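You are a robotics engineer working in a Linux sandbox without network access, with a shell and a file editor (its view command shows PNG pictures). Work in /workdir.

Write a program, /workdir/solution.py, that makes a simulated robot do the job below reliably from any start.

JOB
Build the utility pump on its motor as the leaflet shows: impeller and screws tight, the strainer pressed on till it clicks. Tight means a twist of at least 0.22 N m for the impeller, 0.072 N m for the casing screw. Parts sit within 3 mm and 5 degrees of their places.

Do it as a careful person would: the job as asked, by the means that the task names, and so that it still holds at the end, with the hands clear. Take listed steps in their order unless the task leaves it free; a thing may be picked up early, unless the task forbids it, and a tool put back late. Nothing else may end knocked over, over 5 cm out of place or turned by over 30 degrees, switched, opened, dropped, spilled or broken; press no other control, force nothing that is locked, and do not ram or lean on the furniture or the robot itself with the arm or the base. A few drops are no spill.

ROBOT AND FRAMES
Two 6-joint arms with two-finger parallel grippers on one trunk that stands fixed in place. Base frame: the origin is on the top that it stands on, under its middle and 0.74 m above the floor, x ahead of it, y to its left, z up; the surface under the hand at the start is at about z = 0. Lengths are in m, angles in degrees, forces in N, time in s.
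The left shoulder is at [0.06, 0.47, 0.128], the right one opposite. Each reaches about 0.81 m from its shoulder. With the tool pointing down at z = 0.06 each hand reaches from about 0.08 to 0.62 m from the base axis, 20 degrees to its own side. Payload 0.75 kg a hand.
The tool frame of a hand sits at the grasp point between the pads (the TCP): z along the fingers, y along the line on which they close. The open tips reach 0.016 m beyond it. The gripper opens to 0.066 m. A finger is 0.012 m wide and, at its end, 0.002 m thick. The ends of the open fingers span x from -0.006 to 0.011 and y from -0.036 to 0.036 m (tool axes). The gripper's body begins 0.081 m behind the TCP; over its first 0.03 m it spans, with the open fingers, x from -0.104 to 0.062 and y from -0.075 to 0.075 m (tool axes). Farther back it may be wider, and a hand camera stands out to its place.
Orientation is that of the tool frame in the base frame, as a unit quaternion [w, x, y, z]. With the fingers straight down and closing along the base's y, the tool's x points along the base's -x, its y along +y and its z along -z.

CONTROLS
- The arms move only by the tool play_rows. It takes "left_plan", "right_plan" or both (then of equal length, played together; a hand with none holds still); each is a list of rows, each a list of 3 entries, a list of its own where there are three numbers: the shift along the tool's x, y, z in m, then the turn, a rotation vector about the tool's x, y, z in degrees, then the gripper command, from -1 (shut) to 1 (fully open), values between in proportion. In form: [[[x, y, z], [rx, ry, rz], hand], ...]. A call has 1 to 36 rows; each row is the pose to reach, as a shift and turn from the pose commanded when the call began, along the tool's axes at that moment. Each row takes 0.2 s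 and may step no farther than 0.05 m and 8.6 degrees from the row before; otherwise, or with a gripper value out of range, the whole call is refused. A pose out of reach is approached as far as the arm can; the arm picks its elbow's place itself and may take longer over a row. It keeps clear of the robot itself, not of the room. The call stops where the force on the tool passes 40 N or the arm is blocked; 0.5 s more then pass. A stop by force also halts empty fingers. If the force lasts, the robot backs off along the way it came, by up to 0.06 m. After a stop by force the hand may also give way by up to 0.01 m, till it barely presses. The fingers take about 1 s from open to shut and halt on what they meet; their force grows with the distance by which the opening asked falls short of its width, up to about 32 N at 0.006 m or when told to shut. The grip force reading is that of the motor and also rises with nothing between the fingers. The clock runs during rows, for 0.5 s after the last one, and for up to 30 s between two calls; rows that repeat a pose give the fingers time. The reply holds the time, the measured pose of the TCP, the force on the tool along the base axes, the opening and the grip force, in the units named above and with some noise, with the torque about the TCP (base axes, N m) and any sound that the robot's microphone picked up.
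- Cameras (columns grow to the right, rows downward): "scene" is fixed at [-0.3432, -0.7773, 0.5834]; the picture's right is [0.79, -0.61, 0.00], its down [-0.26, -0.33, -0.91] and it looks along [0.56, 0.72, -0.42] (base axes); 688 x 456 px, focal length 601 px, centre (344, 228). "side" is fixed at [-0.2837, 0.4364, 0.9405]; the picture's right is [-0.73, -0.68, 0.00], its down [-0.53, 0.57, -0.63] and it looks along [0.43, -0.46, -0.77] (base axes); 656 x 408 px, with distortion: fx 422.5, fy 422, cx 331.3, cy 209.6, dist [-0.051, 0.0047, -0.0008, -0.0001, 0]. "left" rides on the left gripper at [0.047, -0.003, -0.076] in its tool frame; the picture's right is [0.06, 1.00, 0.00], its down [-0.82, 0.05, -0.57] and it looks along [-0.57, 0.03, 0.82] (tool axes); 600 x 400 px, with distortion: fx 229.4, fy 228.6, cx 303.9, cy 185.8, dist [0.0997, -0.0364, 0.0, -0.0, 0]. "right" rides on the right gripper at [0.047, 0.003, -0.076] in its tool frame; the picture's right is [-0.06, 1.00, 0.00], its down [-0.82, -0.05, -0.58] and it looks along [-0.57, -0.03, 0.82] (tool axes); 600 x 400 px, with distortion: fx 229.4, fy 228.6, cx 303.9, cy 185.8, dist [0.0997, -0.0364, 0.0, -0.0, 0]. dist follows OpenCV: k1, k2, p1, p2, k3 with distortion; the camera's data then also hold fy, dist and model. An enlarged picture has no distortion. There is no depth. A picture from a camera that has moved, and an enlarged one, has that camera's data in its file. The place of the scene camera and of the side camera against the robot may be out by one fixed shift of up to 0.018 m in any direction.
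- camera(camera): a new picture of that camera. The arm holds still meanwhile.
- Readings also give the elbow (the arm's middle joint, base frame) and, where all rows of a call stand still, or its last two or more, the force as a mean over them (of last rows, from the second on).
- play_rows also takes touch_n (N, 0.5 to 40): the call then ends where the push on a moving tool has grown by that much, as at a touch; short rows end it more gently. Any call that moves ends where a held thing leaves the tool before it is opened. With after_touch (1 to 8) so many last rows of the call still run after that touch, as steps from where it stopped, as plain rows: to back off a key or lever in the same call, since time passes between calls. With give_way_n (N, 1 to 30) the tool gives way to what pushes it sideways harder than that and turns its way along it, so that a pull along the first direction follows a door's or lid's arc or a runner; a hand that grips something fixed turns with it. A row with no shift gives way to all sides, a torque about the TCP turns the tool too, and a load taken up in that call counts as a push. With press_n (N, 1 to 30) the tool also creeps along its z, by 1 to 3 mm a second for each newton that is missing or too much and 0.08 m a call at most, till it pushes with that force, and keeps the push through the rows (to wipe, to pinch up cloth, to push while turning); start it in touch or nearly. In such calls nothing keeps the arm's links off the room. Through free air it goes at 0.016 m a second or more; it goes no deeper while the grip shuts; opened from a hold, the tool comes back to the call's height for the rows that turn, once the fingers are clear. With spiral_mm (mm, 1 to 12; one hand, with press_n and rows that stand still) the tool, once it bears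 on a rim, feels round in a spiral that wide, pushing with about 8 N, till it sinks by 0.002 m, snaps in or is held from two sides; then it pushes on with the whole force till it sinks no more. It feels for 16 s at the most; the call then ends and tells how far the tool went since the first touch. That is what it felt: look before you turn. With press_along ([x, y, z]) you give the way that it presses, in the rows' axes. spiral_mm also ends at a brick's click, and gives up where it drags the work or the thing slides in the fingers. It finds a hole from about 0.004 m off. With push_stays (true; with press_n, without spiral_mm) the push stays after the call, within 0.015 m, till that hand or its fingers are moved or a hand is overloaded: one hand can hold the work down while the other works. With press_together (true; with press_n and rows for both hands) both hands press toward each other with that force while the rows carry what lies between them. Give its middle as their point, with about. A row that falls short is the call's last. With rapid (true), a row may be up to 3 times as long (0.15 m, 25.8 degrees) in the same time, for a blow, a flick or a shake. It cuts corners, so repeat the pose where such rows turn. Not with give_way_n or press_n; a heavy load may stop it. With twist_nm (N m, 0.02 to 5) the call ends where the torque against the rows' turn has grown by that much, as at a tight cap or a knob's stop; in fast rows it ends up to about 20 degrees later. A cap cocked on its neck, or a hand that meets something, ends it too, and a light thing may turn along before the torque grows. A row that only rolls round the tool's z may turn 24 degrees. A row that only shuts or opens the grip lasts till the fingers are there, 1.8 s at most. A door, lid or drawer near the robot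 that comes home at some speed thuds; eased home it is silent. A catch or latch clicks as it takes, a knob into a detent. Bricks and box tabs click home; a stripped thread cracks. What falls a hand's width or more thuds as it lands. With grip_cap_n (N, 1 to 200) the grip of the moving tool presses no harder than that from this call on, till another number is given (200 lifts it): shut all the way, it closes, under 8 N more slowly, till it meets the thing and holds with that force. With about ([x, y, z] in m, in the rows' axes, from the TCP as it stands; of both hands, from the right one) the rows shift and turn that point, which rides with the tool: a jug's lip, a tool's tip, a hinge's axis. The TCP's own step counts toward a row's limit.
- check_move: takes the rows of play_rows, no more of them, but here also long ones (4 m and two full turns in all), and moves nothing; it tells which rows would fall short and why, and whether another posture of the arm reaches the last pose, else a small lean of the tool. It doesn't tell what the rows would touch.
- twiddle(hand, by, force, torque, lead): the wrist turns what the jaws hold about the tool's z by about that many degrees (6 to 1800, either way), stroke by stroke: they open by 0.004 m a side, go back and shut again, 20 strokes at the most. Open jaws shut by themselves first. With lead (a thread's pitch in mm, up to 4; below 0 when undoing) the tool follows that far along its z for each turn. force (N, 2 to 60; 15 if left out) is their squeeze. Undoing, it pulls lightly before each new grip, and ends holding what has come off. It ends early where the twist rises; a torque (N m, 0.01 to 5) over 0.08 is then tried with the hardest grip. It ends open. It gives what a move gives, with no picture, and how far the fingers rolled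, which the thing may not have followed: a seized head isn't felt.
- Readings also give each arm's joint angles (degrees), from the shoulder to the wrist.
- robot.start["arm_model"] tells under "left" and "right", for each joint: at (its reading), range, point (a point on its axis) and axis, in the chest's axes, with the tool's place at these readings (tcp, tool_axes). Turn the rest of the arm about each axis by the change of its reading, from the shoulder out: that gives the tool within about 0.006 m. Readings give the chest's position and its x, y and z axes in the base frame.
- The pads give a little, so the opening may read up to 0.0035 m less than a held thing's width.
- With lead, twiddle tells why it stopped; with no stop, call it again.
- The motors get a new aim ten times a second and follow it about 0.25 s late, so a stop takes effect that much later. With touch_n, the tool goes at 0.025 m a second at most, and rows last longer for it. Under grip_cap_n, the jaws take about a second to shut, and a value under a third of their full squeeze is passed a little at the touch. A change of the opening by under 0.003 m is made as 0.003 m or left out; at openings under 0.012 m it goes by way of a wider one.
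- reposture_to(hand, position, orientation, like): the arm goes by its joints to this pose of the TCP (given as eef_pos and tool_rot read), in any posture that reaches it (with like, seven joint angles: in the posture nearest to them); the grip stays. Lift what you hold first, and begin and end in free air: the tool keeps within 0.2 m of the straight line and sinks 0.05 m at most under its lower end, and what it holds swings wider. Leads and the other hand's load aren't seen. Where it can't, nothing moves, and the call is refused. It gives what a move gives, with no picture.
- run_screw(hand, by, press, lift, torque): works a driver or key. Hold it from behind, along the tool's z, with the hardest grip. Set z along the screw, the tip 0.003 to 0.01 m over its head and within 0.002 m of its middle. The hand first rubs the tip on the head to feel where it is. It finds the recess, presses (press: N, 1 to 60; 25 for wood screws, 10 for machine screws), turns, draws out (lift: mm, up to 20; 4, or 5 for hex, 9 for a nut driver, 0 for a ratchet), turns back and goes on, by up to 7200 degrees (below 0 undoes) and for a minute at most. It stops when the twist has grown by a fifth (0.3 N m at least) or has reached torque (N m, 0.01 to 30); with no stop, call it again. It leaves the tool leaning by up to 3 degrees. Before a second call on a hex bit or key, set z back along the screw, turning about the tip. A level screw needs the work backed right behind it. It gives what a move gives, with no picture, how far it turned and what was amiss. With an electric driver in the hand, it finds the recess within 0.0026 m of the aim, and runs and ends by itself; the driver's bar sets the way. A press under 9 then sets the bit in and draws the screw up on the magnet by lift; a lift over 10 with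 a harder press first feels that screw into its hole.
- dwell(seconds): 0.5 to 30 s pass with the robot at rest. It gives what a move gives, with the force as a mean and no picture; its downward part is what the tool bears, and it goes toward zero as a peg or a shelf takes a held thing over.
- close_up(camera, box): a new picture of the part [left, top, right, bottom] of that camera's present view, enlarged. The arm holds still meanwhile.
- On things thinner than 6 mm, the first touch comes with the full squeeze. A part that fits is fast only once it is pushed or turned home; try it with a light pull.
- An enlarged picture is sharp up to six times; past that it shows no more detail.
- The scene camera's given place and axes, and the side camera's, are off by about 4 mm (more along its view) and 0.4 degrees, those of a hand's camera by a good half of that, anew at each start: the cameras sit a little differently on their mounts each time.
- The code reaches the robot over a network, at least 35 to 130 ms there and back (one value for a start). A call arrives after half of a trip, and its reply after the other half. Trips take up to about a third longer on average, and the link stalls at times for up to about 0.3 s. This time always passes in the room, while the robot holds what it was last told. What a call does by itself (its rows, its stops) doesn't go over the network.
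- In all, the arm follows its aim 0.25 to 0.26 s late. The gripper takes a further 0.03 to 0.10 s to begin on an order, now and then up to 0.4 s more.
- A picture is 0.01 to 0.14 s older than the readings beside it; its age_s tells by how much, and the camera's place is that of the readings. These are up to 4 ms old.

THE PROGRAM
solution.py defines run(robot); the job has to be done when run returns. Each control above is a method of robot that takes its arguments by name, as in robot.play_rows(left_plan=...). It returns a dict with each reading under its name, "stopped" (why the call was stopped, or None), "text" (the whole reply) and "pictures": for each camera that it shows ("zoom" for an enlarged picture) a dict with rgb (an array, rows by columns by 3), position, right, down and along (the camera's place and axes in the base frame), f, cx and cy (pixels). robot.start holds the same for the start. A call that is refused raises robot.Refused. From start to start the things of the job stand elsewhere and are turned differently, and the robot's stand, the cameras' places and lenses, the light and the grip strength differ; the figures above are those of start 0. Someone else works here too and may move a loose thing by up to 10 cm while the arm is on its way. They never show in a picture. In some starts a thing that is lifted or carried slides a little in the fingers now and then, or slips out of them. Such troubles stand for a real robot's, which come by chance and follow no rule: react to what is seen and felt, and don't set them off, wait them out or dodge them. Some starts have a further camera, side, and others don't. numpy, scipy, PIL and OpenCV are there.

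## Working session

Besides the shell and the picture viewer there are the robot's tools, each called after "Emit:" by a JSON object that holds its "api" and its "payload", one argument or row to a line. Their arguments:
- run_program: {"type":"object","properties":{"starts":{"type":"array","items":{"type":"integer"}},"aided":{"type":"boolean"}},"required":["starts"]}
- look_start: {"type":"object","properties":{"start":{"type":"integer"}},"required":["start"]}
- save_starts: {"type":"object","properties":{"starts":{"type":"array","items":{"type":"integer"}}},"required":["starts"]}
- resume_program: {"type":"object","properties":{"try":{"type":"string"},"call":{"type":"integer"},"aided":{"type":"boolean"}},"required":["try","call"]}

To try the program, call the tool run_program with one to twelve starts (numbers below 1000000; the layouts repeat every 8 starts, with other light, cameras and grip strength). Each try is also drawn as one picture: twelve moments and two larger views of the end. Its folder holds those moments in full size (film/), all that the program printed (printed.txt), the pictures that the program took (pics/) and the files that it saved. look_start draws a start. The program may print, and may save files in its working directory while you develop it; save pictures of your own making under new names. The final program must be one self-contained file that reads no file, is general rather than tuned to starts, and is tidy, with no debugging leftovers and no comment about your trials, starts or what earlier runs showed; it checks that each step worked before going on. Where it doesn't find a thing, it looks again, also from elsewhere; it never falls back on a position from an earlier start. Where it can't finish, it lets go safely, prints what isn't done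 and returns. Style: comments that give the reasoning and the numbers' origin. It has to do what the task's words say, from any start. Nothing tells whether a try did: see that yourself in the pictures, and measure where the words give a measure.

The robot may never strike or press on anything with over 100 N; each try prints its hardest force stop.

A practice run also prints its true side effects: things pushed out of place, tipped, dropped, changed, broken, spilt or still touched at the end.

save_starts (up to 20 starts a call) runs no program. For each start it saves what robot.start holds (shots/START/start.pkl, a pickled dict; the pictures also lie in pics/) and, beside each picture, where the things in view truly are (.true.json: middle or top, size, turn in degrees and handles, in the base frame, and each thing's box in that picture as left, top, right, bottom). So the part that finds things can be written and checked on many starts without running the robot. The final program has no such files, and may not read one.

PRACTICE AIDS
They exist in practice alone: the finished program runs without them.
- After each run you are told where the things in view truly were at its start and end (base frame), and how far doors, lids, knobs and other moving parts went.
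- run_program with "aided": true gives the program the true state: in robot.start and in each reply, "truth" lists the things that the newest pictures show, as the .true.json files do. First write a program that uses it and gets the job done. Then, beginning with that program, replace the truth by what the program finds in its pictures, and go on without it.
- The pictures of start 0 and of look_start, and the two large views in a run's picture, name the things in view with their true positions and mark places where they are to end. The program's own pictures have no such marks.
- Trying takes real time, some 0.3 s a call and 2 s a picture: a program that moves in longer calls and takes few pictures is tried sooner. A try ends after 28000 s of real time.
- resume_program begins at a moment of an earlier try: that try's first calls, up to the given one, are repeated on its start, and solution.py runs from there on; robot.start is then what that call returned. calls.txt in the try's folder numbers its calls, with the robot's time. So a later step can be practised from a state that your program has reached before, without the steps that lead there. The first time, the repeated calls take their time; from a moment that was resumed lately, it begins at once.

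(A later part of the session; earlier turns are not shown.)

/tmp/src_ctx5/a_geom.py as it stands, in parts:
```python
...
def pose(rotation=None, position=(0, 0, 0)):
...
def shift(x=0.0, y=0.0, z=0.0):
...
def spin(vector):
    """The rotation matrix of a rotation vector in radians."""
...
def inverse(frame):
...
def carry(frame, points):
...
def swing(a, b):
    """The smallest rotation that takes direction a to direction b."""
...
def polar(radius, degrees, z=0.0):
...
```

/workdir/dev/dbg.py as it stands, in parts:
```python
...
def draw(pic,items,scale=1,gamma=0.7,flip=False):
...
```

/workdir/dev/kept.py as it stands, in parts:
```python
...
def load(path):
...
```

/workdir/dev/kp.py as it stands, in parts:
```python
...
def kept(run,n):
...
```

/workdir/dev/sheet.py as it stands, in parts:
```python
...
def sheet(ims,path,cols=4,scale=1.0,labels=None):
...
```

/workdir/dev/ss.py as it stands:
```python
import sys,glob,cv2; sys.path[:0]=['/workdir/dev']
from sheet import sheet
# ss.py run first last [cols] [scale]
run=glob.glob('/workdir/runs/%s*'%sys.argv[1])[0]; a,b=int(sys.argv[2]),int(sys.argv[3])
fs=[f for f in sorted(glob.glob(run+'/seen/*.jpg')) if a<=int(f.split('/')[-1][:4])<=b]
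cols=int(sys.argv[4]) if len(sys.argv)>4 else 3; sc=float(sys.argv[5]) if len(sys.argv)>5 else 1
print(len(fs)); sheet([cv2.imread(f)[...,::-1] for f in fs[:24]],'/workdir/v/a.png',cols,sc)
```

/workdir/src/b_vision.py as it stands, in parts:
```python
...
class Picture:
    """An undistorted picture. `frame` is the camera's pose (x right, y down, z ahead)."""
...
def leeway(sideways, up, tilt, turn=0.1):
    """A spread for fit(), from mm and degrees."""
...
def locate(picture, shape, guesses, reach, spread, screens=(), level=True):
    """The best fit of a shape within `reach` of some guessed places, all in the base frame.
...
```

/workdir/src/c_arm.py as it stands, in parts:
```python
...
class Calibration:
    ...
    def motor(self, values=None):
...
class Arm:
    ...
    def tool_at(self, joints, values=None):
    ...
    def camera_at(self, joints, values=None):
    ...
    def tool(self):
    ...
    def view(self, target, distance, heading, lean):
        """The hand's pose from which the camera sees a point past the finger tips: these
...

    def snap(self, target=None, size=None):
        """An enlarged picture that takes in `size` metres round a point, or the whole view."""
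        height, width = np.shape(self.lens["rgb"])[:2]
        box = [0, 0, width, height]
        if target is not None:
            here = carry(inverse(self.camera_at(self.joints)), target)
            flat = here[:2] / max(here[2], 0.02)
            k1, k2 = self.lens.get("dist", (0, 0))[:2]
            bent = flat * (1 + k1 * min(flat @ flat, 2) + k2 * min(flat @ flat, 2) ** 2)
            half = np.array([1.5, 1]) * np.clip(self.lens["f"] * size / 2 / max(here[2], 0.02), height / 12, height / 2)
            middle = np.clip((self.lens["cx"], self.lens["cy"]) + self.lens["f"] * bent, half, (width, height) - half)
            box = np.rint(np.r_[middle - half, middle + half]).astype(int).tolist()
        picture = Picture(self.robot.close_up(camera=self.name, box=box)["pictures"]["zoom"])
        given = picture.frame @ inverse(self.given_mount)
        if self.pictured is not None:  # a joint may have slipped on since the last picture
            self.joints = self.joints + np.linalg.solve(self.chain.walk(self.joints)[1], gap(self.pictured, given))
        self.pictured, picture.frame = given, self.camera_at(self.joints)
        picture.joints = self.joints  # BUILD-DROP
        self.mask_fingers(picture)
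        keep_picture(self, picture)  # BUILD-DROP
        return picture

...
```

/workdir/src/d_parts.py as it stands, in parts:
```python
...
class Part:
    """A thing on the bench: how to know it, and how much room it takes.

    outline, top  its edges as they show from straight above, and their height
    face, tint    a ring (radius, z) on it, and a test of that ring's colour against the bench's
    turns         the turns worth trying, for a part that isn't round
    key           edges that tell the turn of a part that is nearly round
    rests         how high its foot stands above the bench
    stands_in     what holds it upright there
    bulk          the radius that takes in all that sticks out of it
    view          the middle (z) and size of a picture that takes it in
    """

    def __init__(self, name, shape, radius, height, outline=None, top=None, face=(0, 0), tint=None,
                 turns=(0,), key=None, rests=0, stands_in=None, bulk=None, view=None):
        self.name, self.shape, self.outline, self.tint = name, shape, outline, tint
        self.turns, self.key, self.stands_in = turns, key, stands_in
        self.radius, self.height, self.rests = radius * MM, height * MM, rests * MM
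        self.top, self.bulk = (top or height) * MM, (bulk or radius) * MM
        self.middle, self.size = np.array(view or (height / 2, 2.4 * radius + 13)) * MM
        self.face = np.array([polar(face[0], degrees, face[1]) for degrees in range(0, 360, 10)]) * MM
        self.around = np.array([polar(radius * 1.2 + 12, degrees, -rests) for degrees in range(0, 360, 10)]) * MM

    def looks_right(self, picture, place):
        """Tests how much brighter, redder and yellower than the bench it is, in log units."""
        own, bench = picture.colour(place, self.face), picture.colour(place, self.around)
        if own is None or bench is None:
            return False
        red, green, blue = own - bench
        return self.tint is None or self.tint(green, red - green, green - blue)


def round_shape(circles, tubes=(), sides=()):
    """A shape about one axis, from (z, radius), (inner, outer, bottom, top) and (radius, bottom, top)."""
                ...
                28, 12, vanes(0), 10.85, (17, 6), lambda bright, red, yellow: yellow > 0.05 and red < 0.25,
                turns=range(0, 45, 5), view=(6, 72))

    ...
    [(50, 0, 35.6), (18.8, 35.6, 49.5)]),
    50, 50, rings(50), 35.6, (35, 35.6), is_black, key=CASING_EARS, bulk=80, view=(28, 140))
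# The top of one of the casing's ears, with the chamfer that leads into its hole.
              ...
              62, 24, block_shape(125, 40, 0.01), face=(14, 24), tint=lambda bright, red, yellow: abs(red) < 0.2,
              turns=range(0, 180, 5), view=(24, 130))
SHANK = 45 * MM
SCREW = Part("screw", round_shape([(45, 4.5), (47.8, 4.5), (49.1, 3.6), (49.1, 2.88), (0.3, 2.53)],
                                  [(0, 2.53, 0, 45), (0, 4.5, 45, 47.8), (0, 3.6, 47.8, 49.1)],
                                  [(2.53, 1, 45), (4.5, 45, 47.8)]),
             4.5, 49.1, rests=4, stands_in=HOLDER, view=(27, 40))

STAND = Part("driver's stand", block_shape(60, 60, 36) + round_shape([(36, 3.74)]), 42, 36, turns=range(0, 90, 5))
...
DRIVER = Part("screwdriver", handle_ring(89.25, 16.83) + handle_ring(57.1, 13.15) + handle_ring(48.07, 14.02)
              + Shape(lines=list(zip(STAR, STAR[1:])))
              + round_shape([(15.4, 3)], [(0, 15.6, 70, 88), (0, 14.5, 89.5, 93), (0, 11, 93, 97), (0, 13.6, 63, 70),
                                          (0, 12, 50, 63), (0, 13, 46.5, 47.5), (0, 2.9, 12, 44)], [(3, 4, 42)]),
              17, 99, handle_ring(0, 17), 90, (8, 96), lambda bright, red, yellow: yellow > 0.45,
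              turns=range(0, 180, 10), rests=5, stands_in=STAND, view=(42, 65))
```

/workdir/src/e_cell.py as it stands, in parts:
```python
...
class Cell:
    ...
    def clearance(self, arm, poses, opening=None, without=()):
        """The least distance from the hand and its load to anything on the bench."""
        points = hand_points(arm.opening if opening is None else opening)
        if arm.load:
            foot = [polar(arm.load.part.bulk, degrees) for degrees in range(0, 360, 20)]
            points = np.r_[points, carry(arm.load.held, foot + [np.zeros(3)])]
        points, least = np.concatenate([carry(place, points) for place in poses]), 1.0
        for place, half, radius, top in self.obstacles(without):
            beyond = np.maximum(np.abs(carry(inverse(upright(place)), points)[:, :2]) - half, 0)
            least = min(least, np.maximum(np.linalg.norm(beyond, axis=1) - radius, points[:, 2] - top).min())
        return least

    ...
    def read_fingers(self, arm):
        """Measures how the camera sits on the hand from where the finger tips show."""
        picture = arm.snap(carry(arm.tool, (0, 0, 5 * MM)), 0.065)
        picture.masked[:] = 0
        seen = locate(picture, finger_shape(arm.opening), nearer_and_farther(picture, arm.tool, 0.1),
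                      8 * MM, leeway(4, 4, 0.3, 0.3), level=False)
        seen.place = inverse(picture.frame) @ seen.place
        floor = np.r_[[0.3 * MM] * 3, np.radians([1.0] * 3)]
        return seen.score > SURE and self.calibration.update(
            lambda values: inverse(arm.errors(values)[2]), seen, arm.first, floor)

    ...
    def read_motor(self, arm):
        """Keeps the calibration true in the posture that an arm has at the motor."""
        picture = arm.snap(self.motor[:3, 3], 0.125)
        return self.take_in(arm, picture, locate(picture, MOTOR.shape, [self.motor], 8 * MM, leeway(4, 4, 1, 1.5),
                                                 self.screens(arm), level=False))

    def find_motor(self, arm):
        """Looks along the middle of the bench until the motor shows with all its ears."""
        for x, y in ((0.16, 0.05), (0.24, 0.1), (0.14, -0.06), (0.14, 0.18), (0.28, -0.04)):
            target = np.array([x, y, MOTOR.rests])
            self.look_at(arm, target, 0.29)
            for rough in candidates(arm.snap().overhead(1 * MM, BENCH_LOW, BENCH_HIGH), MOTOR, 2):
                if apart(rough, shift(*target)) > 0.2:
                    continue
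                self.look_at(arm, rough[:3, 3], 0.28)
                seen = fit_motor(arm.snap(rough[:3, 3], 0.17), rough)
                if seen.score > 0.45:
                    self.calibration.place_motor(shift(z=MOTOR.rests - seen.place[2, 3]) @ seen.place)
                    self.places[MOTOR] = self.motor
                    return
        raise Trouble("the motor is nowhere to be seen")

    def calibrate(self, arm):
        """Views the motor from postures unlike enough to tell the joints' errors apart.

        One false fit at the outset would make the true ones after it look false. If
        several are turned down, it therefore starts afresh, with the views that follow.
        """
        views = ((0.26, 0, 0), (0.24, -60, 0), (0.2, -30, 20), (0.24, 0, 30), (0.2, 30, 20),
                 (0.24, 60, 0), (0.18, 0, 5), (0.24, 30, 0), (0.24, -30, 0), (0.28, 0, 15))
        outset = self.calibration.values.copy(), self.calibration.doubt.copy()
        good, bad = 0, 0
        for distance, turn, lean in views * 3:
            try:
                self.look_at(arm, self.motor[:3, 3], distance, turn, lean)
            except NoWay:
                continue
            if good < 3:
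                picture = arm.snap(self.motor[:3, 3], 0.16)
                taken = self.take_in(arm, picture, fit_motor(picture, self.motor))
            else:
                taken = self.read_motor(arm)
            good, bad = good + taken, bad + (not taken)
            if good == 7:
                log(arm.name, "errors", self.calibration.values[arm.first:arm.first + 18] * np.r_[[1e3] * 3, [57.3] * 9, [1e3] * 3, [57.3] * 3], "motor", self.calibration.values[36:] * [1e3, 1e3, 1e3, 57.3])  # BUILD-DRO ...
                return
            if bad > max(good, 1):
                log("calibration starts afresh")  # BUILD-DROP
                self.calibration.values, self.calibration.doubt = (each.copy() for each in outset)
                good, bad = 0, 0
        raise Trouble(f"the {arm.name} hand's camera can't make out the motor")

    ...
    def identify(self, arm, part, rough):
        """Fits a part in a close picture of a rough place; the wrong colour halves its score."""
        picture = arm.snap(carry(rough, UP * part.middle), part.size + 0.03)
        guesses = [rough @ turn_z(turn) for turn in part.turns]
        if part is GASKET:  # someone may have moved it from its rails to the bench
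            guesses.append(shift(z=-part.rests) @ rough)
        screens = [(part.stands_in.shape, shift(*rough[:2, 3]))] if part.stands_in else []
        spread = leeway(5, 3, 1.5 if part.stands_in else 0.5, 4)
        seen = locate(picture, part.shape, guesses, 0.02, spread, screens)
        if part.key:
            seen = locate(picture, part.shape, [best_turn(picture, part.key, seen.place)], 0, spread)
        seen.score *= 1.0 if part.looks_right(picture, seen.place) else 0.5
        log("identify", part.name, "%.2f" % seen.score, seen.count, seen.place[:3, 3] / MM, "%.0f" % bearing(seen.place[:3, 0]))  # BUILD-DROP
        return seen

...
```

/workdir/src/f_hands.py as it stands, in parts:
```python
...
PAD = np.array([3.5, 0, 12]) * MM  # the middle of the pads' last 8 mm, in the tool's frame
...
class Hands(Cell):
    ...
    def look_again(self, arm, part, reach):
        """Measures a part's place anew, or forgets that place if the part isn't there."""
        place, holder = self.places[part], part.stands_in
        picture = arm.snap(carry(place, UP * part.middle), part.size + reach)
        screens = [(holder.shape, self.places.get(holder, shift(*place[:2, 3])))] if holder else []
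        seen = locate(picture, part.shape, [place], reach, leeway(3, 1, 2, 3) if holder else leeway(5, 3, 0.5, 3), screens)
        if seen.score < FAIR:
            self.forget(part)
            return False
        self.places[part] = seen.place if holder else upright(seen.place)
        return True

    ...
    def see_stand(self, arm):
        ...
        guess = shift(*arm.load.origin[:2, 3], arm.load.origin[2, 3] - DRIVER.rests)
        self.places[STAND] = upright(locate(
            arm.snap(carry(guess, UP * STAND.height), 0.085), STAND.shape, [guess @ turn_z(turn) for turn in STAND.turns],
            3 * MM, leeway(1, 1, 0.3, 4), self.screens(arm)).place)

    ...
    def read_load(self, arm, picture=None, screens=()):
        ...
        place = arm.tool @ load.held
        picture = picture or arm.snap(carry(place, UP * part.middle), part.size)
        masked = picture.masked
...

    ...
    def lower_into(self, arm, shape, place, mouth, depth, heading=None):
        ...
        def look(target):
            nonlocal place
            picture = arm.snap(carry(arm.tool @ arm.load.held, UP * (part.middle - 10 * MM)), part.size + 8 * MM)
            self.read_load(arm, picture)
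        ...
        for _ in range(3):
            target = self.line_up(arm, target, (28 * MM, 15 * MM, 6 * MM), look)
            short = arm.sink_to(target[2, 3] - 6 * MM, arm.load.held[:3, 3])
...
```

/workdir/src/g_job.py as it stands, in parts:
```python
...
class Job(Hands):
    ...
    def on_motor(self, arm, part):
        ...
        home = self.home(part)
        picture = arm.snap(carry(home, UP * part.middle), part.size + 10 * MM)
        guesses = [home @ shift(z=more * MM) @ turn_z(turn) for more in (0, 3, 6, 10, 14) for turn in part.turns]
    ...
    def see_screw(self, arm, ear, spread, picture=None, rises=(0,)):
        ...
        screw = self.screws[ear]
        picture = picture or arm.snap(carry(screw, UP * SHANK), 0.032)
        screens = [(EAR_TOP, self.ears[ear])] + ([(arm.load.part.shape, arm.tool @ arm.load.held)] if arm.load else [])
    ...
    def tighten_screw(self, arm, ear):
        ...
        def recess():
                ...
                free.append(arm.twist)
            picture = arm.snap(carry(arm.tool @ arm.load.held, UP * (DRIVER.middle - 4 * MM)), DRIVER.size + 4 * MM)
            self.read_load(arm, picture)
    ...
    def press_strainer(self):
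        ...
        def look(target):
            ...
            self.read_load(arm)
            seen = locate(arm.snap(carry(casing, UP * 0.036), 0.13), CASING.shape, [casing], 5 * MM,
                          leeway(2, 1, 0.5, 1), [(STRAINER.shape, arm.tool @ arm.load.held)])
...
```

```bash
cd /workdir; python3 dev/tt.py 047_start32 | cut -c1-130; awk '$1>=976 && $1<=992' runs/047_start38/moves.txt | awk '{printf "%s %s d:",$1,$3; for(i=4;i<=9;i++) printf " %.2f",$i-$(i+6); printf " roll %.1f F %s %s %s T %s %s %s\n",$15,$17,$18,$19,$20,$21,$22}'
```

```text
## 047_start32
[728 939s] === STEP 12 tighten the screws and put the screwdriver back cpu 48
[745 965s] tighten 0 lean 5
750 h[-1.3 -0.58 81.51] [0.52 0.49]  head 40.71 P[-0.94 0.1 -3.96] R 135 max 0.00 n0 False
766 h[-1.6 -0.38 81.45] [0.73 0.34]  head 40.22 P[-0.39 0.14 -4.65] R -74 max 0.17 n15 False
794 h[-1.29 -0.38 81.44] [0.51 0.34]  head 40.21 P[-0.53 0.36 -3.8 ] R -94 max 0.25 n3 True
[810 1044s] tighten 1 lean 10
815 h[-1.09 -0.27 81.44] [0.36 0.27]  head 41.15 P[-0.83 0.24 -3.47] R 135 max 0.00 n0 False
827 h[-1.65 -0.19 81.38] [0.79 0.21]  head 40.66 P[-0.67 -0.18 -3.62] R 135 max 0.00 n0 False
838 h[-1.76 -0.12 81.36] [0.87 0.15]  head 40.14 P[-0.58 0.3 -3.5 ] R -13 max 0.16 n15 False
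866 h[-1.58 -0.08 81.35] [0.74 0.13]  head 40.13 P[-0.52 0.42 -3.93] R -117 max 0.41 n3 True
[885 1145s] tighten 2 lean 0
890 h[-1.26 -0.09 81.36] [0.5 0.14]  head 40.99 P[-0.81 -0.31 -4.22] R 135 max 0.00 n0 False
903 h[-1.44 -0.02 81.33] [0.63 0.08]  head 40.50 P[-0.89 -0.24 -4.98] R -83 max 0.27 n2 True
[921 1197s] tighten 0 lean 5
926 h[-1.38 -0. 81.3 ] [0.58 0.07]  head 40.20 P[-0.37 0.25 -3.89] R -62 max 0.18 n15 False
956 h[-1.2 -0.02 81.31] [0.44 0.08]  head 40.19 P[-0.62 0.2 -3.76] R 126 max 0.18 n15 False
986 h[-1.39 -0.1 81.25] [0.53 0.15]  head 40.18 P[-0.64 0.17 -3.6 ] R -46 max 0.17 n15 False
1016 h[-0.74 0.49 81.12] [ 0.43 -0.25]  head 40.17 P[-0.67 0.34 -3.76] R -38 max 0.17 n15 False
1047 h[ 0.27 0.28 81.13] [-0.13 -0.09]  head 40.18 P[-0.93 0.1 -4.02] R -31 max 0.17 n15 False
1076 h[ 0.58 0.17 81.09] [-0.38 -0.01]  head 40.18 P[-0.74 0.29 -3.63] R -111 max 0.16 n15 False
1106 h[ 0.82 0.23 81.08] [-0.55 -0.05]  head 40.18 P[-0.42 -0.03 -3.9 ] R 135 max 0.00 n0 False
1119 h[-1.02 -0.1 80.99] [0.83 0.2 ]  head 40.10 P[-0.75 -0.01 -3.85] R -112 max 0.15 n15 False
1152 h[-0.89 -0.05 80.97] [0.74 0.16]  head 40.09 P[-0.78 0.25 -3.7 ] R -111 max 0.16 n15 False
1182 h[-0.7 -0.02 80.97] [0.6 0.13]  head 40.08 P[-0.29 -0. -3.88] R -112 max 0.16 n15 False
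1212 h[-0.65 -0.02 80.95] [0.54 0.13]  head 40.08 P[-0.27 0.23 -3.79] R -26 max 0.18 n15 False
1243 h[-0.88 -0.04 80.86] [0.9 0.14]  head 40.08 P[-0.52 0.2 -4.59] R -110 max 0.17 n15 False
[1268 1567s] TROUBLE tighten the screws and put the screwdriver back a screw doesn't get tight
[1303 1609s] tighten 0 lean 4
1308 h[ 0.35 0.27 82.63] [-0.73 -0.13]  head 40.08 P[-0.69 0.03 -4.85] R -107 max 0.16 n15 False
1341 h[ 0.48 0.13 82.59] [-0.33 0.03]  head 40.07 P[-0.42 0.22 -3.89] R -100 max 0.17 n15 False
1370 h[ 1.81 0.36 82.52] [-0.92 -0.15]  head 40.08 P[-0.8 0.19 -3.77] R -124 max 0.32 n1 True
[1386 1696s] TROUBLE tighten the screws and put the screwdriver back the right arm finds no clear way
[1414 1726s] TROUBLE tighten the screws and put the screwdriver back the right arm finds no clear way
[1460 1774s] TROUBLE tighten the screws and put the screwdriver back the right arm finds no clear way
976 4 d: 0.03 -0.80 -0.78 0.24 0.25 0.23 roll -140.2 F 1.2 5.1 2.9 T -0.07 0.05 0.12
977 1 d: 0.03 -0.78 -0.83 0.24 0.28 0.23 roll -140.2 F 1.51 4.9 2.46 T -0.01 0.06 0.13
978 1 d: 0.03 -0.76 -0.88 0.24 0.31 0.23 roll -140.2 F 1.21 4.9 2.58 T -0.04 0.02 0.13
980 6 d: 0.36 -1.87 -0.44 0.16 0.06 0.44 roll -142.2 F 3.9 16.5 5.8 T -0.15 -0.08 0.08
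981 6 d: 0.29 -1.93 1.24 0.17 -1.03 0.52 roll -142.2 F 0.7 1.0 0.8 T 0.04 -0.05 0.1
982 6 d: 0.24 -1.89 -0.26 0.12 -0.00 0.33 roll -141.9 F 4.1 22.0 7.5 T -0.14 0.0 0.15
983 6 d: 0.36 -2.00 -0.17 0.05 -0.02 0.45 roll -142.2 F 4.2 20.5 6.7 T -0.15 -0.1 0.09
984 3 d: 0.25 -1.84 -0.28 0.00 0.03 0.45 roll -142.2 F 3.8 20.9 7.4 T -0.22 -0.05 0.06
985 3 d: 0.27 -0.60 -0.04 -0.01 0.28 0.47 roll -142.2 F 3.2 15.8 11.7 T -0.09 -0.05 0.1
986 1 d: 0.29 -0.60 -0.06 -0.02 0.28 0.48 roll -142.2 F 3.1 13.9 10.6 T -0.07 -0.08 0.11
987 31 d: 0.11 -0.43 -0.41 0.19 0.49 114.19 roll 20.8 F -2.3 -10.6 -5.3 T 0.21 0.04 -0.09
988 3 d: 0.16 -0.37 -0.16 -0.03 0.02 0.36 roll 20.4 F -1.0 -9.7 -7.0 T 0.19 -0.08 -0.09
989 1 d: 0.11 -0.54 -0.00 0.11 0.06 0.79 roll 22.0 F 0.1 -2.6 -4.6 T 0.24 -0.05 0.11
990 1 d: 0.14 -0.43 -0.07 -0.00 -0.03 1.04 roll 23.8 F -0.1 -5.3 -4.9 T 0.16 -0.17 0.08
991 1 d: 0.11 -0.38 -0.23 0.09 0.18 1.18 roll 25.6 F 1.1 1.3 -2.2 T 0.2 -0.2 0.1
992 1 d: 0.17 -0.29 -0.42 -0.05 0.34 1.01 roll 27.8 F 0.7 4.4 0.4 T 0.2 -0.09 0.09
```

```bash
cd /workdir; awk -F'[][ ]' '$2>=1376 && $2<=1392' runs/047_start32/log.txt | cut -c1-260 | head -14; echo; grep -n -A6 "TROUBLE" runs/047_start34/log.txt | cut -c1-220 | head -16
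```

```text
[1376 1686s]   land [ 0.08 -0.14  0.95] 0.12 [ 0.23  0.   -0.47 -0.12  0.12  0.3 ] [ 5.1 11.7  2.6]
[1378 1688s] pressed [-0.8   0.19 -3.77] [3.5 8.1 6.9] free [0.13 0.13 0.13]
[1380 1690s] play_rows ['stopped in row 3 (right hand): the torque grew by the amount asked; the commanded pose is now the measured one']
[1380 1690s] STOPPED [  0.07  -0.68  -0.16   0.05   0.32 261.28] [-1.  -3.8 -1.6]
[1384 1694s]   twist [0.34 0.35 0.27] roll -124.3
[1384 1694s] rolled -124 [-1.08  0.35 -4.52] [ -1.68  -6.83 -10.79] 0.27 True
[1386 1696s] TROUBLE tighten the screws and put the screwdriver back the right arm finds no clear way
[1389 1700s]     locate 0.71 186 [-0.36  0.11 -0.03] [ 0.07  0.31 -0.17]
[1389 1700s] held screwdriver 0.71 [ 2.18  0.44 82.54] [-1.23 -0.2 ] open 33.6
[1389 1700s]     locate 0.64 140 [-0.07  0.52 -0.06] [0.11 0.01 0.1 ]
[1389 1700s] line up [ 1.27 -4.73 24.87]
[1390 1702s]   land [ 0.53 -3.33 -3.36] 0.50 [0. 0. 0. 0. 0. 0.] [2.1 2.7 2.2]
[1391 1704s]   land [-0.64 -0.33 -0.02] 0.28 [ 0.23  0.03 -0.68 -0.14  0.17  0.3 ] [0.7 0.6 2.3]
[1392 1704s]     locate 0.72 186 [-0.01  0.03  0.  ] [0.02 0.01 0.02]

443:[477 587s] TROUBLE put screw 2 in the hole for the screw doesn't show
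444:[478 590s] TROUBLE put screw 2 in the left arm finds no clear way
445:[478 590s] TROUBLE put screw 2 in the left arm finds no clear way
446:[478 590s] TROUBLE put screw 2 in the left arm finds no clear way
```

```bash
cd /workdir; awk -F'[][ ]' '$2>=440 && $2<=478' runs/047_start34/log.txt | grep -v -e '  land' -e check_move | cut -c1-120 | tail -24; python3 dev/ss.py 047_start34 462 477 4 0.6
```

```text
[462 571s]     locate 0.54 420 [ 0.83 -0.61 -0.93] [-1.11 -1.48  0.  ]
[462 571s] held screw 0.54 [11.07  0.78 61.12] [-11.5   -1.02] open 7.7
[462 571s]     locate 0.40 293 [-0.21 -0.39  0.01] [0.01 0.11 0.  ]
[462 571s] line up [ 0.24  0.34 14.71]
[467 578s]     locate 0.52 421 [ 0.06 -0.03  0.04] [-0.02 -0.05  0.  ]
[467 578s] held screw 0.52 [11.12  0.77 61.06] [-11.55  -1.01] open 7.7
[467 578s]     locate 0.48 311 [0.17 0.72 0.01] [ 0.18  0.4  -0.  ]
[467 578s] line up [ 0.24 -0.96  5.94]
[469 580s]     locate 0.52 421 [ 0.18 -0.13 -0.02] [-0.17 -0.22  0.  ]
[469 580s] held screw 0.52 [11.34  0.77 61.03] [-11.82  -1.  ] open 7.7
[469 580s]     locate 0.45 304 [-0.2   0.22  0.02] [0.09 0.51 0.  ]
[469 580s] line up [0.36 0.26 5.99]
[473 583s]     locate 0.45 457 [ 0.92 -0.41  0.48] [-0.15 -0.71 -0.  ]
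[473 583s]     locate 0.62 451 [ 9.18 -7.1   3.54] [-7.09 -9.27 -0.17]
[473 583s] held screw 0.62 [21.96  0.91 55.17] [-22.92  -1.15] open 7.7
[473 583s] lowered [-0.83  7.51 -0.35] 2.3 [ 1.9 -3.7 11.4]
[477 587s]     locate 0.50 322 [-3.02  2.39 -6.21] [-2.27 -2.81 -0.07]
[477 587s]     locate 0.53 312 [-4.98  3.93 -4.04] [1.09 1.46 0.06]
[477 587s] held screw 0.53 [17.77  0.82 61.42] [-21.24  -1.14] open 7.7
[477 587s]     locate 0.33 64 [ 0.37 -0.02 -0.  ] [ 0.01 -0.    0.  ]
[477 587s] TROUBLE put screw 2 in the hole for the screw doesn't show
[478 590s] TROUBLE put screw 2 in the left arm finds no clear way
[478 590s] TROUBLE put screw 2 in the left arm finds no clear way
[478 590s] TROUBLE put screw 2 in the left arm finds no clear way
11
```

View /workdir/v/a.png

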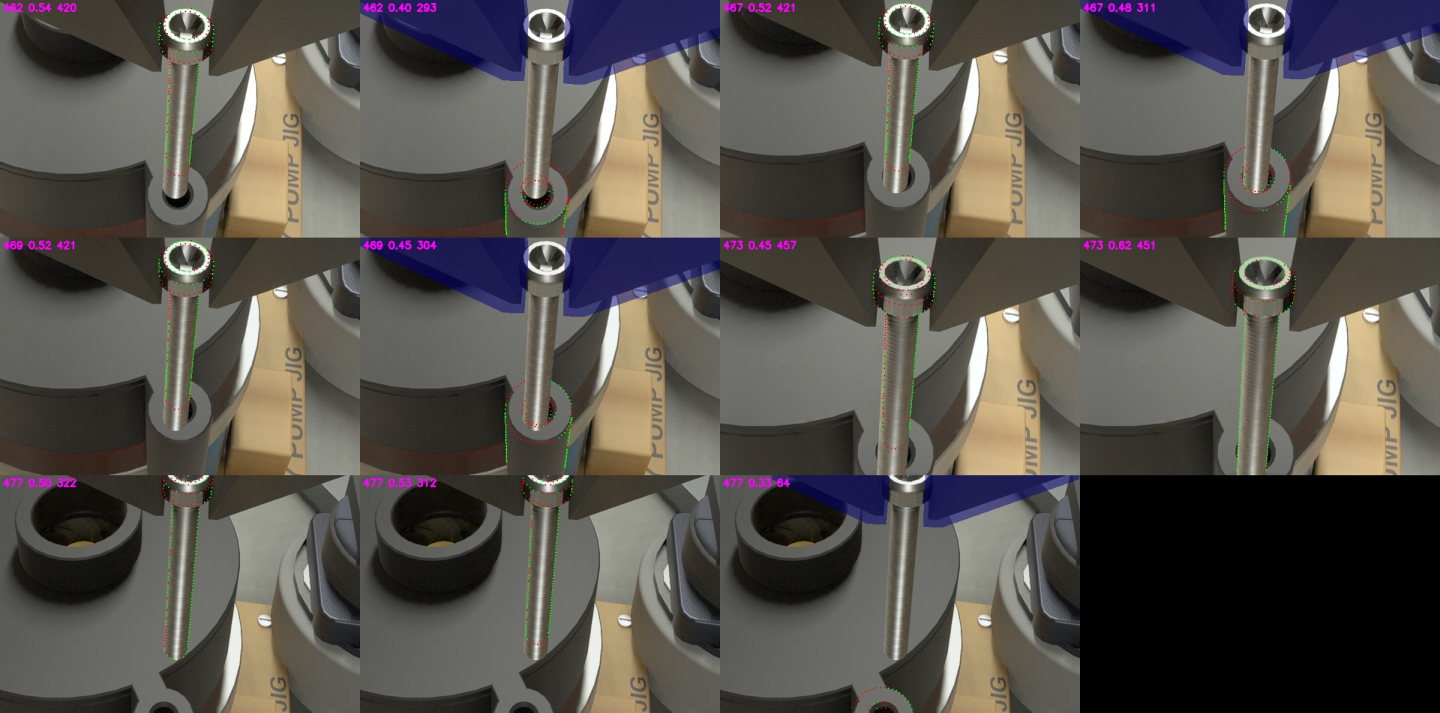

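```bash
cd /workdir; for s in 32 33 34 35 38; do echo "# $s"; grep -e 'held screw ' -e 'approach screw ' runs/047_start$s/log.txt | sed -E 's/ +/ /g' | awk '/approach/{printf "\n%s %s%s: ",$1,$5,$7; next} {gsub(/[][]/," "); n=split($0,a," "); printf "%s:%.2f/%.0f ", a[1], a[5], a[9]}' | cut -c1-200; echo; done
```

```text
# 32

[380 right8: 388:0.73/-8 391:0.51/-8 394:0.56/-8 398:0.59/-8 405:0.62/-8 410:0.61/-8 412:0.62/-8 
[425 right16: 433:0.68/-15 436:0.45/-16 439:0.40/-9 446:0.42/-11 453:0.43/-11 458:0.43/-10 466:0.42/-10 470:0.40/-10 472:0.45/-8 476:0.41/-8 482:0.39/-6 488:0.65/-16 494:0.58/-16 
[507 right0: 517:0.72/-0 520:0.78/-0 522:0.79/-0 524:0.79/-0 527:0.75/-1 

# 33

[385 right8: 394:0.70/-7 397:0.55/-7 399:0.56/-7 402:0.57/-7 405:0.58/-7 409:0.56/-8 
[421 right16: 436:0.57/-16 439:0.50/-16 441:0.50/-16 444:0.55/-16 447:0.55/-16 
[462 right0: 470:0.74/1 473:0.70/1 477:0.71/1 481:0.73/1 484:0.67/-0 

# 34

[398 right16: 408:0.62/-15 411:0.49/-15 413:0.55/-15 419:0.59/-15 424:0.60/-15 427:0.57/-15 
[442 left16: 456:0.67/-16 459:0.51/-10 462:0.54/-12 467:0.52/-12 469:0.52/-12 473:0.62/-23 477:0.53/-21 

# 35

[404 right8: 418:0.61/-6 421:0.49/-7 423:0.51/-7 430:0.52/-7 434:0.53/-7 436:0.52/-7 
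[449 right16: 458:0.51/-13 461:0.46/-14 465:0.45/-9 469:0.43/-9 476:0.45/-8 483:0.46/-9 491:0.44/-9 495:0.45/-9 497:0.44/-9 502:0.44/-9 509:0.41/-11 513:0.42/-10 521:0.42/-11 525:0.46/-11 528:0.44/-11

# 38

[416 right8: 425:0.76/-7 428:0.52/-7 430:0.40/-6 433:0.62/-7 437:0.62/-7 439:0.63/-7 
[451 right16: 460:0.66/-15 463:0.56/-15 468:0.54/-15 472:0.59/-15 474:0.58/-16 
[487 right0: 497:0.70/-0 500:0.76/-0 503:0.77/-0 510:0.78/-0 515:0.78/-0 518:0.74/-1 
```

```bash
cd /workdir; python3 - <<'E'
import re
def sub(f,a,b,n=1):
    s=open(f).read(); assert s.count(a)>=1,(f,a); 
    if n==1: assert s.count(a)==1,(f,a,s.count(a))
    open(f,'w').write(s.replace(a,b))
c='src/c_arm.py'
s=open(c).read(); i=s.index('    def snap('); j=s.index('        picture = Picture(self.robot.close_up')
s=s[:i]+'''    def snap(self, *spots):
        """An enlarged picture that takes in some spots, as (point, size), or else the whole view."""
        whole = np.array(np.shape(self.lens["rgb"])[1::-1])
        corners = [] if spots else [(0, 0), whole]
        for point, size in spots:
            here = carry(inverse(self.camera_at(self.joints)), point)
            flat, reach = here[:2] / max(here[2], 0.02), size / 2 / max(here[2], 0.02)
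            k1, k2 = self.lens.get("dist", (0, 0))[:2]
            bent = flat * (1 + k1 * min(flat @ flat, 2) + k2 * min(flat @ flat, 2) ** 2)
            corners += [(self.lens["cx"], self.lens["cy"]) + self.lens["f"] * (bent + more) for more in (-reach, reach)]
        half = whole / 2 * np.clip(np.max(np.ptp(corners, axis=0) / whole), 1 / 6, 1)  # sharp up to six times
        middle = np.clip((np.min(corners, 0) + np.max(corners, 0)) / 2, half, whole - half)
        box = np.rint(np.r_[middle - half, middle + half]).astype(int).tolist()
'''+s[j:]
open(c,'w').write(s)
d='src/d_parts.py'
sub(d,'''    view          the middle (z) and size of a picture that takes it in
''','''    view          spots on its axis, as (z, size), that a picture of it has to take in
''')
sub(d,'''        self.middle, self.size = np.array(view or (height / 2, 2.4 * radius + 13)) * MM
''','''        self.view = np.array(view or [(height / 2, 2.4 * radius + 13)]) * MM
''')
sub(d,'''    def looks_right(''','''    def spots(self, place, more=0.0):
        return [(carry(place, UP * z), size + more) for z, size in self.view]

    def looks_right(''')
sub(d,'view=(6, 72)','view=[(6, 72)]'); sub(d,'view=(28, 140)','view=[(28, 140)]'); sub(d,'view=(24, 130)','view=[(24, 130)]')
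sub(d,'view=(27, 40)','view=[(0, 20), (47, 16)]'); sub(d,'view=(42, 65)','view=[(42, 65)]')
sub(d,'''SCREW = Part("screw", round_shape([(45, 4.5), (47.8, 4.5), (49.1, 3.6), (49.1, 2.88), (0.3, 2.53)],''',
'''# Only its tip's short edge tells which way a screw leans from the camera, so that counts six times.
SCREW = Part("screw", round_shape([(45, 4.5), (47.8, 4.5), (49.1, 3.6), (49.1, 2.88)] + [(0.3, 2.53)] * 6,''')
e='src/e_cell.py'
sub(e,'arm.snap(carry(arm.tool, (0, 0, 5 * MM)), 0.065)','arm.snap((carry(arm.tool, (0, 0, 5 * MM)), 0.065))')
sub(e,'arm.snap(self.motor[:3, 3], 0.125)','arm.snap((self.motor[:3, 3], 0.125))')
sub(e,'arm.snap(rough[:3, 3], 0.17)','arm.snap((rough[:3, 3], 0.17))')
sub(e,'arm.snap(self.motor[:3, 3], 0.16)','arm.snap((self.motor[:3, 3], 0.16))')
sub(e,'arm.snap(carry(rough, UP * part.middle), part.size + 0.03)','arm.snap(*part.spots(rough, 0.03))')
sub(e,'''            foot = [polar(arm.load.part.bulk, degrees) for degrees in range(0, 360, 20)]
''','''            radius = 3 * MM if arm.load.part.stands_in else arm.load.part.bulk  # a shank's, or the whole part's
            foot = [polar(radius, degrees) for degrees in range(0, 360, 20)]
''')
f='src/f_hands.py'
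sub(f,'arm.snap(carry(place, UP * part.middle), part.size + reach)','arm.snap(*part.spots(place, reach))')
sub(f,'arm.snap(carry(guess, UP * STAND.height), 0.085)','arm.snap((carry(guess, UP * STAND.height), 0.085))')
sub(f,'arm.snap(carry(place, UP * part.middle), part.size)','arm.snap(*part.spots(place))')
sub(f,'arm.snap(carry(arm.tool @ arm.load.held, UP * (part.middle - 10 * MM)), part.size + 8 * MM)','arm.snap(*part.spots(arm.tool @ arm.load.held), (carry(place, mouth), 25 * MM))')
sub(f,'(28 * MM, 15 * MM, 6 * MM)','(36 * MM, 15 * MM, 6 * MM)')
g='src/g_job.py'
sub(g,'arm.snap(carry(home, UP * part.middle), part.size + 10 * MM)','arm.snap(*part.spots(home, 10 * MM))')
sub(g,'arm.snap(carry(screw, UP * SHANK), 0.032)','arm.snap((carry(screw, UP * SHANK), 0.032))')
sub(g,'arm.snap(carry(arm.tool @ arm.load.held, UP * (DRIVER.middle - 4 * MM)), DRIVER.size + 4 * MM)','arm.snap(*DRIVER.spots(arm.tool @ arm.load.held), (recess(), 25 * MM))')
sub(g,'arm.snap(carry(casing, UP * 0.036), 0.13)','arm.snap((carry(casing, UP * 0.036), 0.13))')
E
grep -n "\.middle\|\.size" src/[e-g]*.py | cut -c1-120
cat > /tmp/t1.py <<'E'
import sys; sys.path[:0]=['/workdir/dev']
from kp import *
import re
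from dbg import draw
from sheet import sheet
def helds(run):
    out=[]
    for l in open(glob.glob('/workdir/runs/%s/log.txt'%run)[0]):
        if 'held screw ' in l:
            v=[float(x) for x in re.findall(r'-?\d+\.?\d*',l)]; out.append((int(v[0]),v[2],np.array(v[3:6])*MM,np.radians(v[6:8])))
    return out
def H(t,a): z=np.r_[a,-np.sqrt(1-a@a)]; return pose(swing(UP*-1,z)@np.diag([-1.,1,-1]),t)
ims=[]
for run,first,ns in (('047_start34',456,(459,462,467,469)),('047_start35',458,(461,465,469,476)),('047_start32',433,(436,439,446,453))):
    h=[x for x in helds(run) if x[0]==first][0]; held=H(h[2],h[3]); s=''
    for n in ns:
        p=kept(run,n); p.masked[:]=0; tool=p.frame@inverse(p.d['mount'])
        guesses=[tool@shift(*PAD+UP*sl*MM)@pose(spin([0,np.radians(sw),0]))@shift(*-PAD)@held for sl in (0,-3,3,-6) for sw in sorted(np.arange(-9,9.1,1.5),key=abs)]
        a=locate(p,SCREW.shape,[tool@held],0,leeway(2,3,3,3)); b=locate(p,SCREW.shape,guesses,5*MM,leeway(2,3,3,3),level=False)
        s+=' %d: %.2f/%.1f %.2f/%.1f'%(n,a.score,np.degrees((inverse(tool)@a.place)[0,2]),b.score,np.degrees((inverse(tool)@b.place)[0,2]))
        ims.append(draw(p,[(SCREW.shape,inverse(p.frame)@b.place,[])],flip=True))
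    print(run[-2:],np.degrees(h[3][0]).round(1),s)
sheet(ims,'/workdir/v/a.png',4,0.55)
E
python3 /tmp/t1.py
```

```text
34 -16.2  459: 0.51/-18.4 0.51/-18.4 462: 0.66/-16.0 0.66/-16.0 467: 0.59/-15.9 0.59/-15.9 469: 0.57/-15.9 0.57/-15.9
35 -13.1  461: 0.49/-13.7 0.49/-13.8 465: 0.45/-13.6 0.45/-13.6 469: 0.57/-13.4 0.57/-13.4 476: 0.52/-13.6 0.52/-13.6
32 -15.3  436: 0.44/-15.4 0.44/-15.5 439: 0.54/-15.4 0.54/-15.4 446: 0.64/-15.3 0.64/-15.3 453: 0.64/-15.3 0.64/-15.3
```

```bash
cd /workdir; cat > dev/mv.py <<'E'
"""mv.py run tag first last [px py pz]: where a point of the hand was at each call (mm, motor frame offset)"""
import sys; sys.path[:0]=['/workdir/dev']
from kp import *
import sess
run,tag,a,b=sys.argv[1:5]; pt=np.array([float(x) for x in sys.argv[5:8]] or [3,0,16])*MM
c,n,_=pickle.load(open(glob.glob('/workdir/runs/%s*/ck_%s.pkl'%(run,tag))[0],'rb'))
A={x.name:x for x in c.arms}
for l in open(glob.glob('/workdir/runs/%s*/moves.txt'%run)[0]):
    v=l.split()
    if int(a)<=int(v[0])<=int(b):
        arm=A[v[1]]; q=np.radians([float(x) for x in v[3:15]])
        print(v[0],v[1][0],v[2].rjust(2),'aim',((carry(arm.tool_at(q[:6]),pt)-c.motor[:3,3])/MM).round(1),'at',((carry(arm.tool_at(q[6:]),pt)-c.motor[:3,3])/MM).round(1),'r%.0f e%.0f o%.1f'%(np.degrees(q[11]),np.degrees(q[8]),float(v[15])*1e3),'F',np.array(v[16:19],float).round())
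E
grep -h -e "STEP 11" -e "missed" runs/047_start33/log.txt | cut -c1-60; awk -F'[][ ]' '$2>=655 && $2<=690' runs/047_start33/log.txt | grep "screw 2" | cut -c1-70; python3 dev/mv.py 047_start33 s10 658 690 | cut -c1-110
```

```text
[655 812s] === STEP 11 run screw 3 down cpu 47
[682 847s] TROUBLE run screw 3 down the fingers missed a scr
[660 817s] screw 2 0.64 [-0.63  0.49] head 44.73
[668 829s] screw 2 0.48 [-0.51  0.73] head 44.29
[675 838s] screw 2 0.51 [-0.52  0.53] head 44.06
[689 855s] screw 2 0.65 [-0.37  0.53] head 43.83
658 l  6 aim [-36.7 -49.4  72.5] at [-33.2 -49.8  55.7] r103 e60 o20.4 F [  5. -18.   4.]
659 l  6 aim [-37.9 -49.2  74.5] at [-35.  -49.8  58. ] r103 e59 o20.4 F [  3. -15.   3.]
661 l  6 aim [-38.2 -49.6  60.1] at [-35.2 -49.4  52.8] r103 e60 o20.4 F [ 3. -7.  4.]
662 l  2 aim [-38.2 -49.6  52.5] at [-35.2 -49.2  45.2] r103 e62 o20.4 F [ 2. -7.  5.]
663 l  1 aim [-38.2 -49.7  51. ] at [-35.5 -49.4  43.5] r103 e62 o20.4 F [ 3. -7.  4.]
664 l  2 aim [-38.2 -49.7  51. ] at [-35.4 -49.4  42.8] r103 e62 o7.8 F [ 3. -9.  5.]
665 l  9 aim [-32.5 -48.8  51. ] at [-33.2 -49.   42.4] r-99 e62 o7.8 F [-0. -2.  1.]
666 l 10 aim [-38.3 -49.5  51. ] at [-39.2 -48.4  41.4] r99 e62 o13.8 F [-1.  5.  0.]
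667 l  1 aim [-38.3 -49.5  51. ] at [-39.2 -48.3  41.4] r100 e63 o13.8 F [-1.  5. -1.]
669 l  3 aim [-33.8 -50.   52.9] at [-36.6 -47.4  43.2] r100 e62 o13.8 F [-3. 10. -3.]
670 l  3 aim [-31.9 -51.5  53. ] at [-35.1 -48.6  43.8] r100 e62 o13.8 F [-5. 15. -4.]
671 l  2 aim [-31.9 -51.5  53. ] at [-34.9 -49.3  43.7] r99 e61 o7.8 F [-3. 12. -1.]
672 l  9 aim [-26.1 -50.8  53. ] at [-33.4 -49.   43.2] r-99 e61 o7.8 F [-3.  6.  2.]
673 l 10 aim [-31.9 -51.6  53. ] at [-34.2 -50.1  44.1] r99 e61 o13.8 F [-1.  3. -2.]
674 l  1 aim [-31.9 -51.6  53. ] at [-34.  -50.3  44.1] r100 e61 o13.8 F [-1.  3. -0.]
676 l  3 aim [-32.6 -50.4  52. ] at [-33.8 -51.   41. ] r100 e61 o13.8 F [ 1. -7.  1.]
677 l  3 aim [-33.6 -48.5  54. ] at [-33.9 -49.5  40.5] r101 e61 o13.8 F [  2. -13.   3.]
678 l  3 aim [-34.4 -48.1  56.5] at [-34.8 -48.5  40.7] r100 e61 o13.8 F [  2. -14.   1.]
679 l  3 aim [-34.4 -48.6  58.9] at [-34.4 -47.   41. ] r101 e61 o13.8 F [-0. -0. -3.]
680 l  3 aim [-34.8 -50.6  61.1] at [-34.4 -48.1  48.7] r101 e60 o13.8 F [-2. 12. -5.]
681 l  2 aim [-34.8 -50.6  61.1] at [-34.9 -49.6  48.8] r101 e60 o0.0 F [-1.  4. -2.]
682 l  2 aim [-34.8 -50.6  61.1] at [-34.9 -49.4  48.9] r100 e60 o20.1 F [-1.  6. -3.]
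683 l  8 aim [-36.4 -49.2  99.1] at [-35.1 -47.4  90.4] r101 e51 o20.1 F [-4. 17. -8.]
685 l  2 aim [-36.5 -47.8  89.8] at [-34.4 -50.   73.2] r103 e56 o20.1 F [  4. -19.   5.]
686 l  6 aim [-38.1 -49.5  63.5] at [-36.4 -48.3  56.2] r103 e60 o20.1 F [-1. 11. -3.]
687 l  6 aim [-36.5 -50.4  64.3] at [-32.8 -50.5  60.2] r103 e59 o20.1 F [1. 1. 2.]
688 l  6 aim [-38.4 -49.   61.2] at [-34.4 -49.   58.2] r103 e60 o20.1 F [ 2. -2.  4.]
690 l  6 aim [-38.3 -49.   56.9] at [-34.3 -48.2  52.5] r103 e61 o20.1 F [0. 5. 1.]
```

```bash
cd /workdir; awk '/STEP 13/,0' runs/047_start38/log.txt | grep -v -e locate -e '  land' -e check_move | cut -c1-130 | head -42; awk '/STEP 13/,0' runs/047_start33/log.txt | grep -v -e locate -e '  land' -e check_move | cut -c1-130 | tail -22
```

```text
[1332 1704s] === STEP 13 press the strainer on cpu 66
[1334 1708s] approach strainer right lean 0 turn -2
[1340 1714s] shut 50.7 [-1.29  0.16  0.42] [1.09 1.32 7.69]
[1342 1716s] held strainer 0.47 [ 4.07 -0.   23.25] [8.09 2.17] open 50.6
[1345 1720s] held strainer 0.60 [ 4.24  0.41 22.73] [ 7.98 -0.75] open 50.6
[1346 1720s] line up [ -2.38 -22.37  38.85]
[1346 1720s] TROUBLE press the strainer on the right arm can't reach [0.17 0.04 0.18]
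[1361 1740s] calibration 0 surprise 4.5 [ 0.08 -0.49  0.09] [-0.66  0.29  0.44]
[1362 1740s] on motor strainer 0.10 [-0.01  0.34 12.23] [ 0.97  2.57 -0.01] high 13.5
[1366 1748s] approach strainer right lean 0 turn -3
[1374 1758s] shut 50.6 [0.47 1.49 1.44] [-0.04 -0.41  3.3 ]
[1376 1759s] held strainer 0.49 [ 3.42 -0.01 22.49] [8.16 1.95] open 50.6
[1379 1764s] held strainer 0.53 [ 3.55 -0.03 22.16] [7.59 3.52] open 50.6
[1380 1764s] line up [ -4.55 -23.13  35.77]
[1380 1764s] TROUBLE press the strainer on the right arm can't reach [0.18 0.04 0.18]
[1394 1783s] calibration 0 surprise 1.8 [-0.    0.08 -0.53] [-0.27  0.28  0.28]
[1395 1783s] on motor strainer 0.10 [ 3.35 -0.94  9.59] [-0.72 -1.11 -0.  ] high 10.2
[1399 1790s] approach strainer right lean 0 turn -3
[1407 1800s] shut 50.2 [ 0.22 -0.38  1.16] [ 1.66 -0.86  3.86]
[1409 1801s] held strainer 0.48 [ 2.94 -0.11 22.77] [8.83 2.53] open 50.2
[1412 1806s] held strainer 0.54 [ 3.42  0.05 25.96] [7.04 2.66] open 49.9
[1413 1806s] line up [ -4.39 -22.25  33.54]
[1413 1806s] TROUBLE press the strainer on the right arm can't reach [0.18 0.04 0.18]
[1428 1827s] calibration 0 surprise 3.2 [-0.12 -0.12  0.27] [-0.7   0.36 -0.52]
[1429 1827s] on motor strainer 0.10 [ 2.98 -0.84  9.56] [-0.73 -1.06 -0.01] high 10.1
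[1433 1834s] approach strainer right lean 0 turn -2
[1439 1840s] shut 50.2 [ 0.26 -0.37  0.93] [-0.75 -2.29  3.98]
[1441 1842s] held strainer 0.45 [ 3.15  0.22 23.5 ] [ 0.1 -0.1] open 50.2
[1444 1846s] held strainer 0.58 [ 3.33  0.08 22.77] [-0.03  0.1 ] open 50.2
[1445 1846s] line up [ 0.97 -3.82 37.61]
[1452 1858s] held strainer 0.61 [ 3.33  0.08 22.92] [-0.01  0.04] open 50.2
[1453 1858s] line up [-0.72  0.48 10.  ]
[1458 1865s] held strainer 0.59 [ 3.32  0.08 22.86] [-0.01  0.05] open 50.2
[1459 1865s] line up [ 0.55 -0.08 13.2 ]
[1460 1867s]   push 0 [0.31 0.06 9.52] [ 5.  18.7  4. ]
[1461 1868s]   push 0 [ 0.18 -0.08  1.1 ] [ 5.4 19.   4.6]
[1462 1870s]   push 0 [ 0.02 -0.02  1.07] [ 5.1 17.5  5.6]
[1463 1871s]   push 5 [0.02 0.05 0.95] [ 4.5 14.5  8.9]
[1464 1873s]   push 10 [0.06 0.08 1.04] [-0.5 -7.8 -0.3]
[1465 1874s]   push 15 [0.06 0.08 0.94] [ 1.2 -1.3  7.8]
[1466 1875s]   push 20 [-0.05  0.01  0.86] [-1.5 -8.3  8.1]
[1467 1877s]   push 25 [-0.04  0.08  0.64] [ 2.7  7.5 20. ]
[1501 1770s] === STEP 13 press the strainer on cpu 63
[1503 1774s] approach strainer right lean 0 turn -1
[1510 1782s] shut 51.9 [0.71 0.   1.84] [3.44 1.82 2.43]
[1512 1783s] held strainer 0.52 [ 2.41 -0.16 22.67] [0.01 0.13] open 51.9
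[1515 1788s] held strainer 0.58 [ 2.54 -0.07 22.27] [-0.13 -0.13] open 51.9
[1516 1788s] line up [-0.94 -2.72 38.87]
[1522 1797s] held strainer 0.60 [ 2.52 -0.09 22.44] [-0.09 -0.14] open 51.9
[1523 1797s] line up [ 0.48  0.02 11.68]
[1524 1799s]   push 0 [ 0.32 -0.23 11.9 ] [ 5.3 17.6  4. ]
[1525 1800s]   push 0 [-0.01 -0.32  7.1 ] [ 5.5 18.4  3.4]
[1526 1802s]   push 0 [-0.   -0.08  2.4 ] [ 5.8 18.6  3.8]
[1527 1803s]   push 0 [-0.05 -0.26  1.53] [ 5.2 19.6  2.8]
[1528 1804s]   push 5 [ 0.06 -0.5   1.42] [ 1.4  2.  -1.3]
[1529 1806s]   push 10 [ 0.06 -0.5   1.43] [2.9 9.  6.5]
[1530 1807s]   push 15 [ 0.07 -0.6   1.33] [-0.6 -4.3  3.7]
[1531 1809s]   push 20 [ 0.17 -0.59  1.13] [ 3.8 13.2 14.8]
[1532 1810s]   push 25 [ 0.07 -0.5   1.12] [-1.3 -5.3 11.1]
[1533 1811s]   push 30 [ 0.07 -0.59  1.03] [-0.9 -5.  14.2]
[1538 1816s] on motor strainer 0.70 [-0.25  0.18 -3.4 ] [-0.09  0.14  0.05] high -3.3
[1538 1816s]    TRUTH inlet strainer [176.  30. 153.] -65.0 0 [0.141, 0.165]
[1538 1816s] CHECKPOINT s13 call 1538
[1538 1816s] === END cpu 66
```

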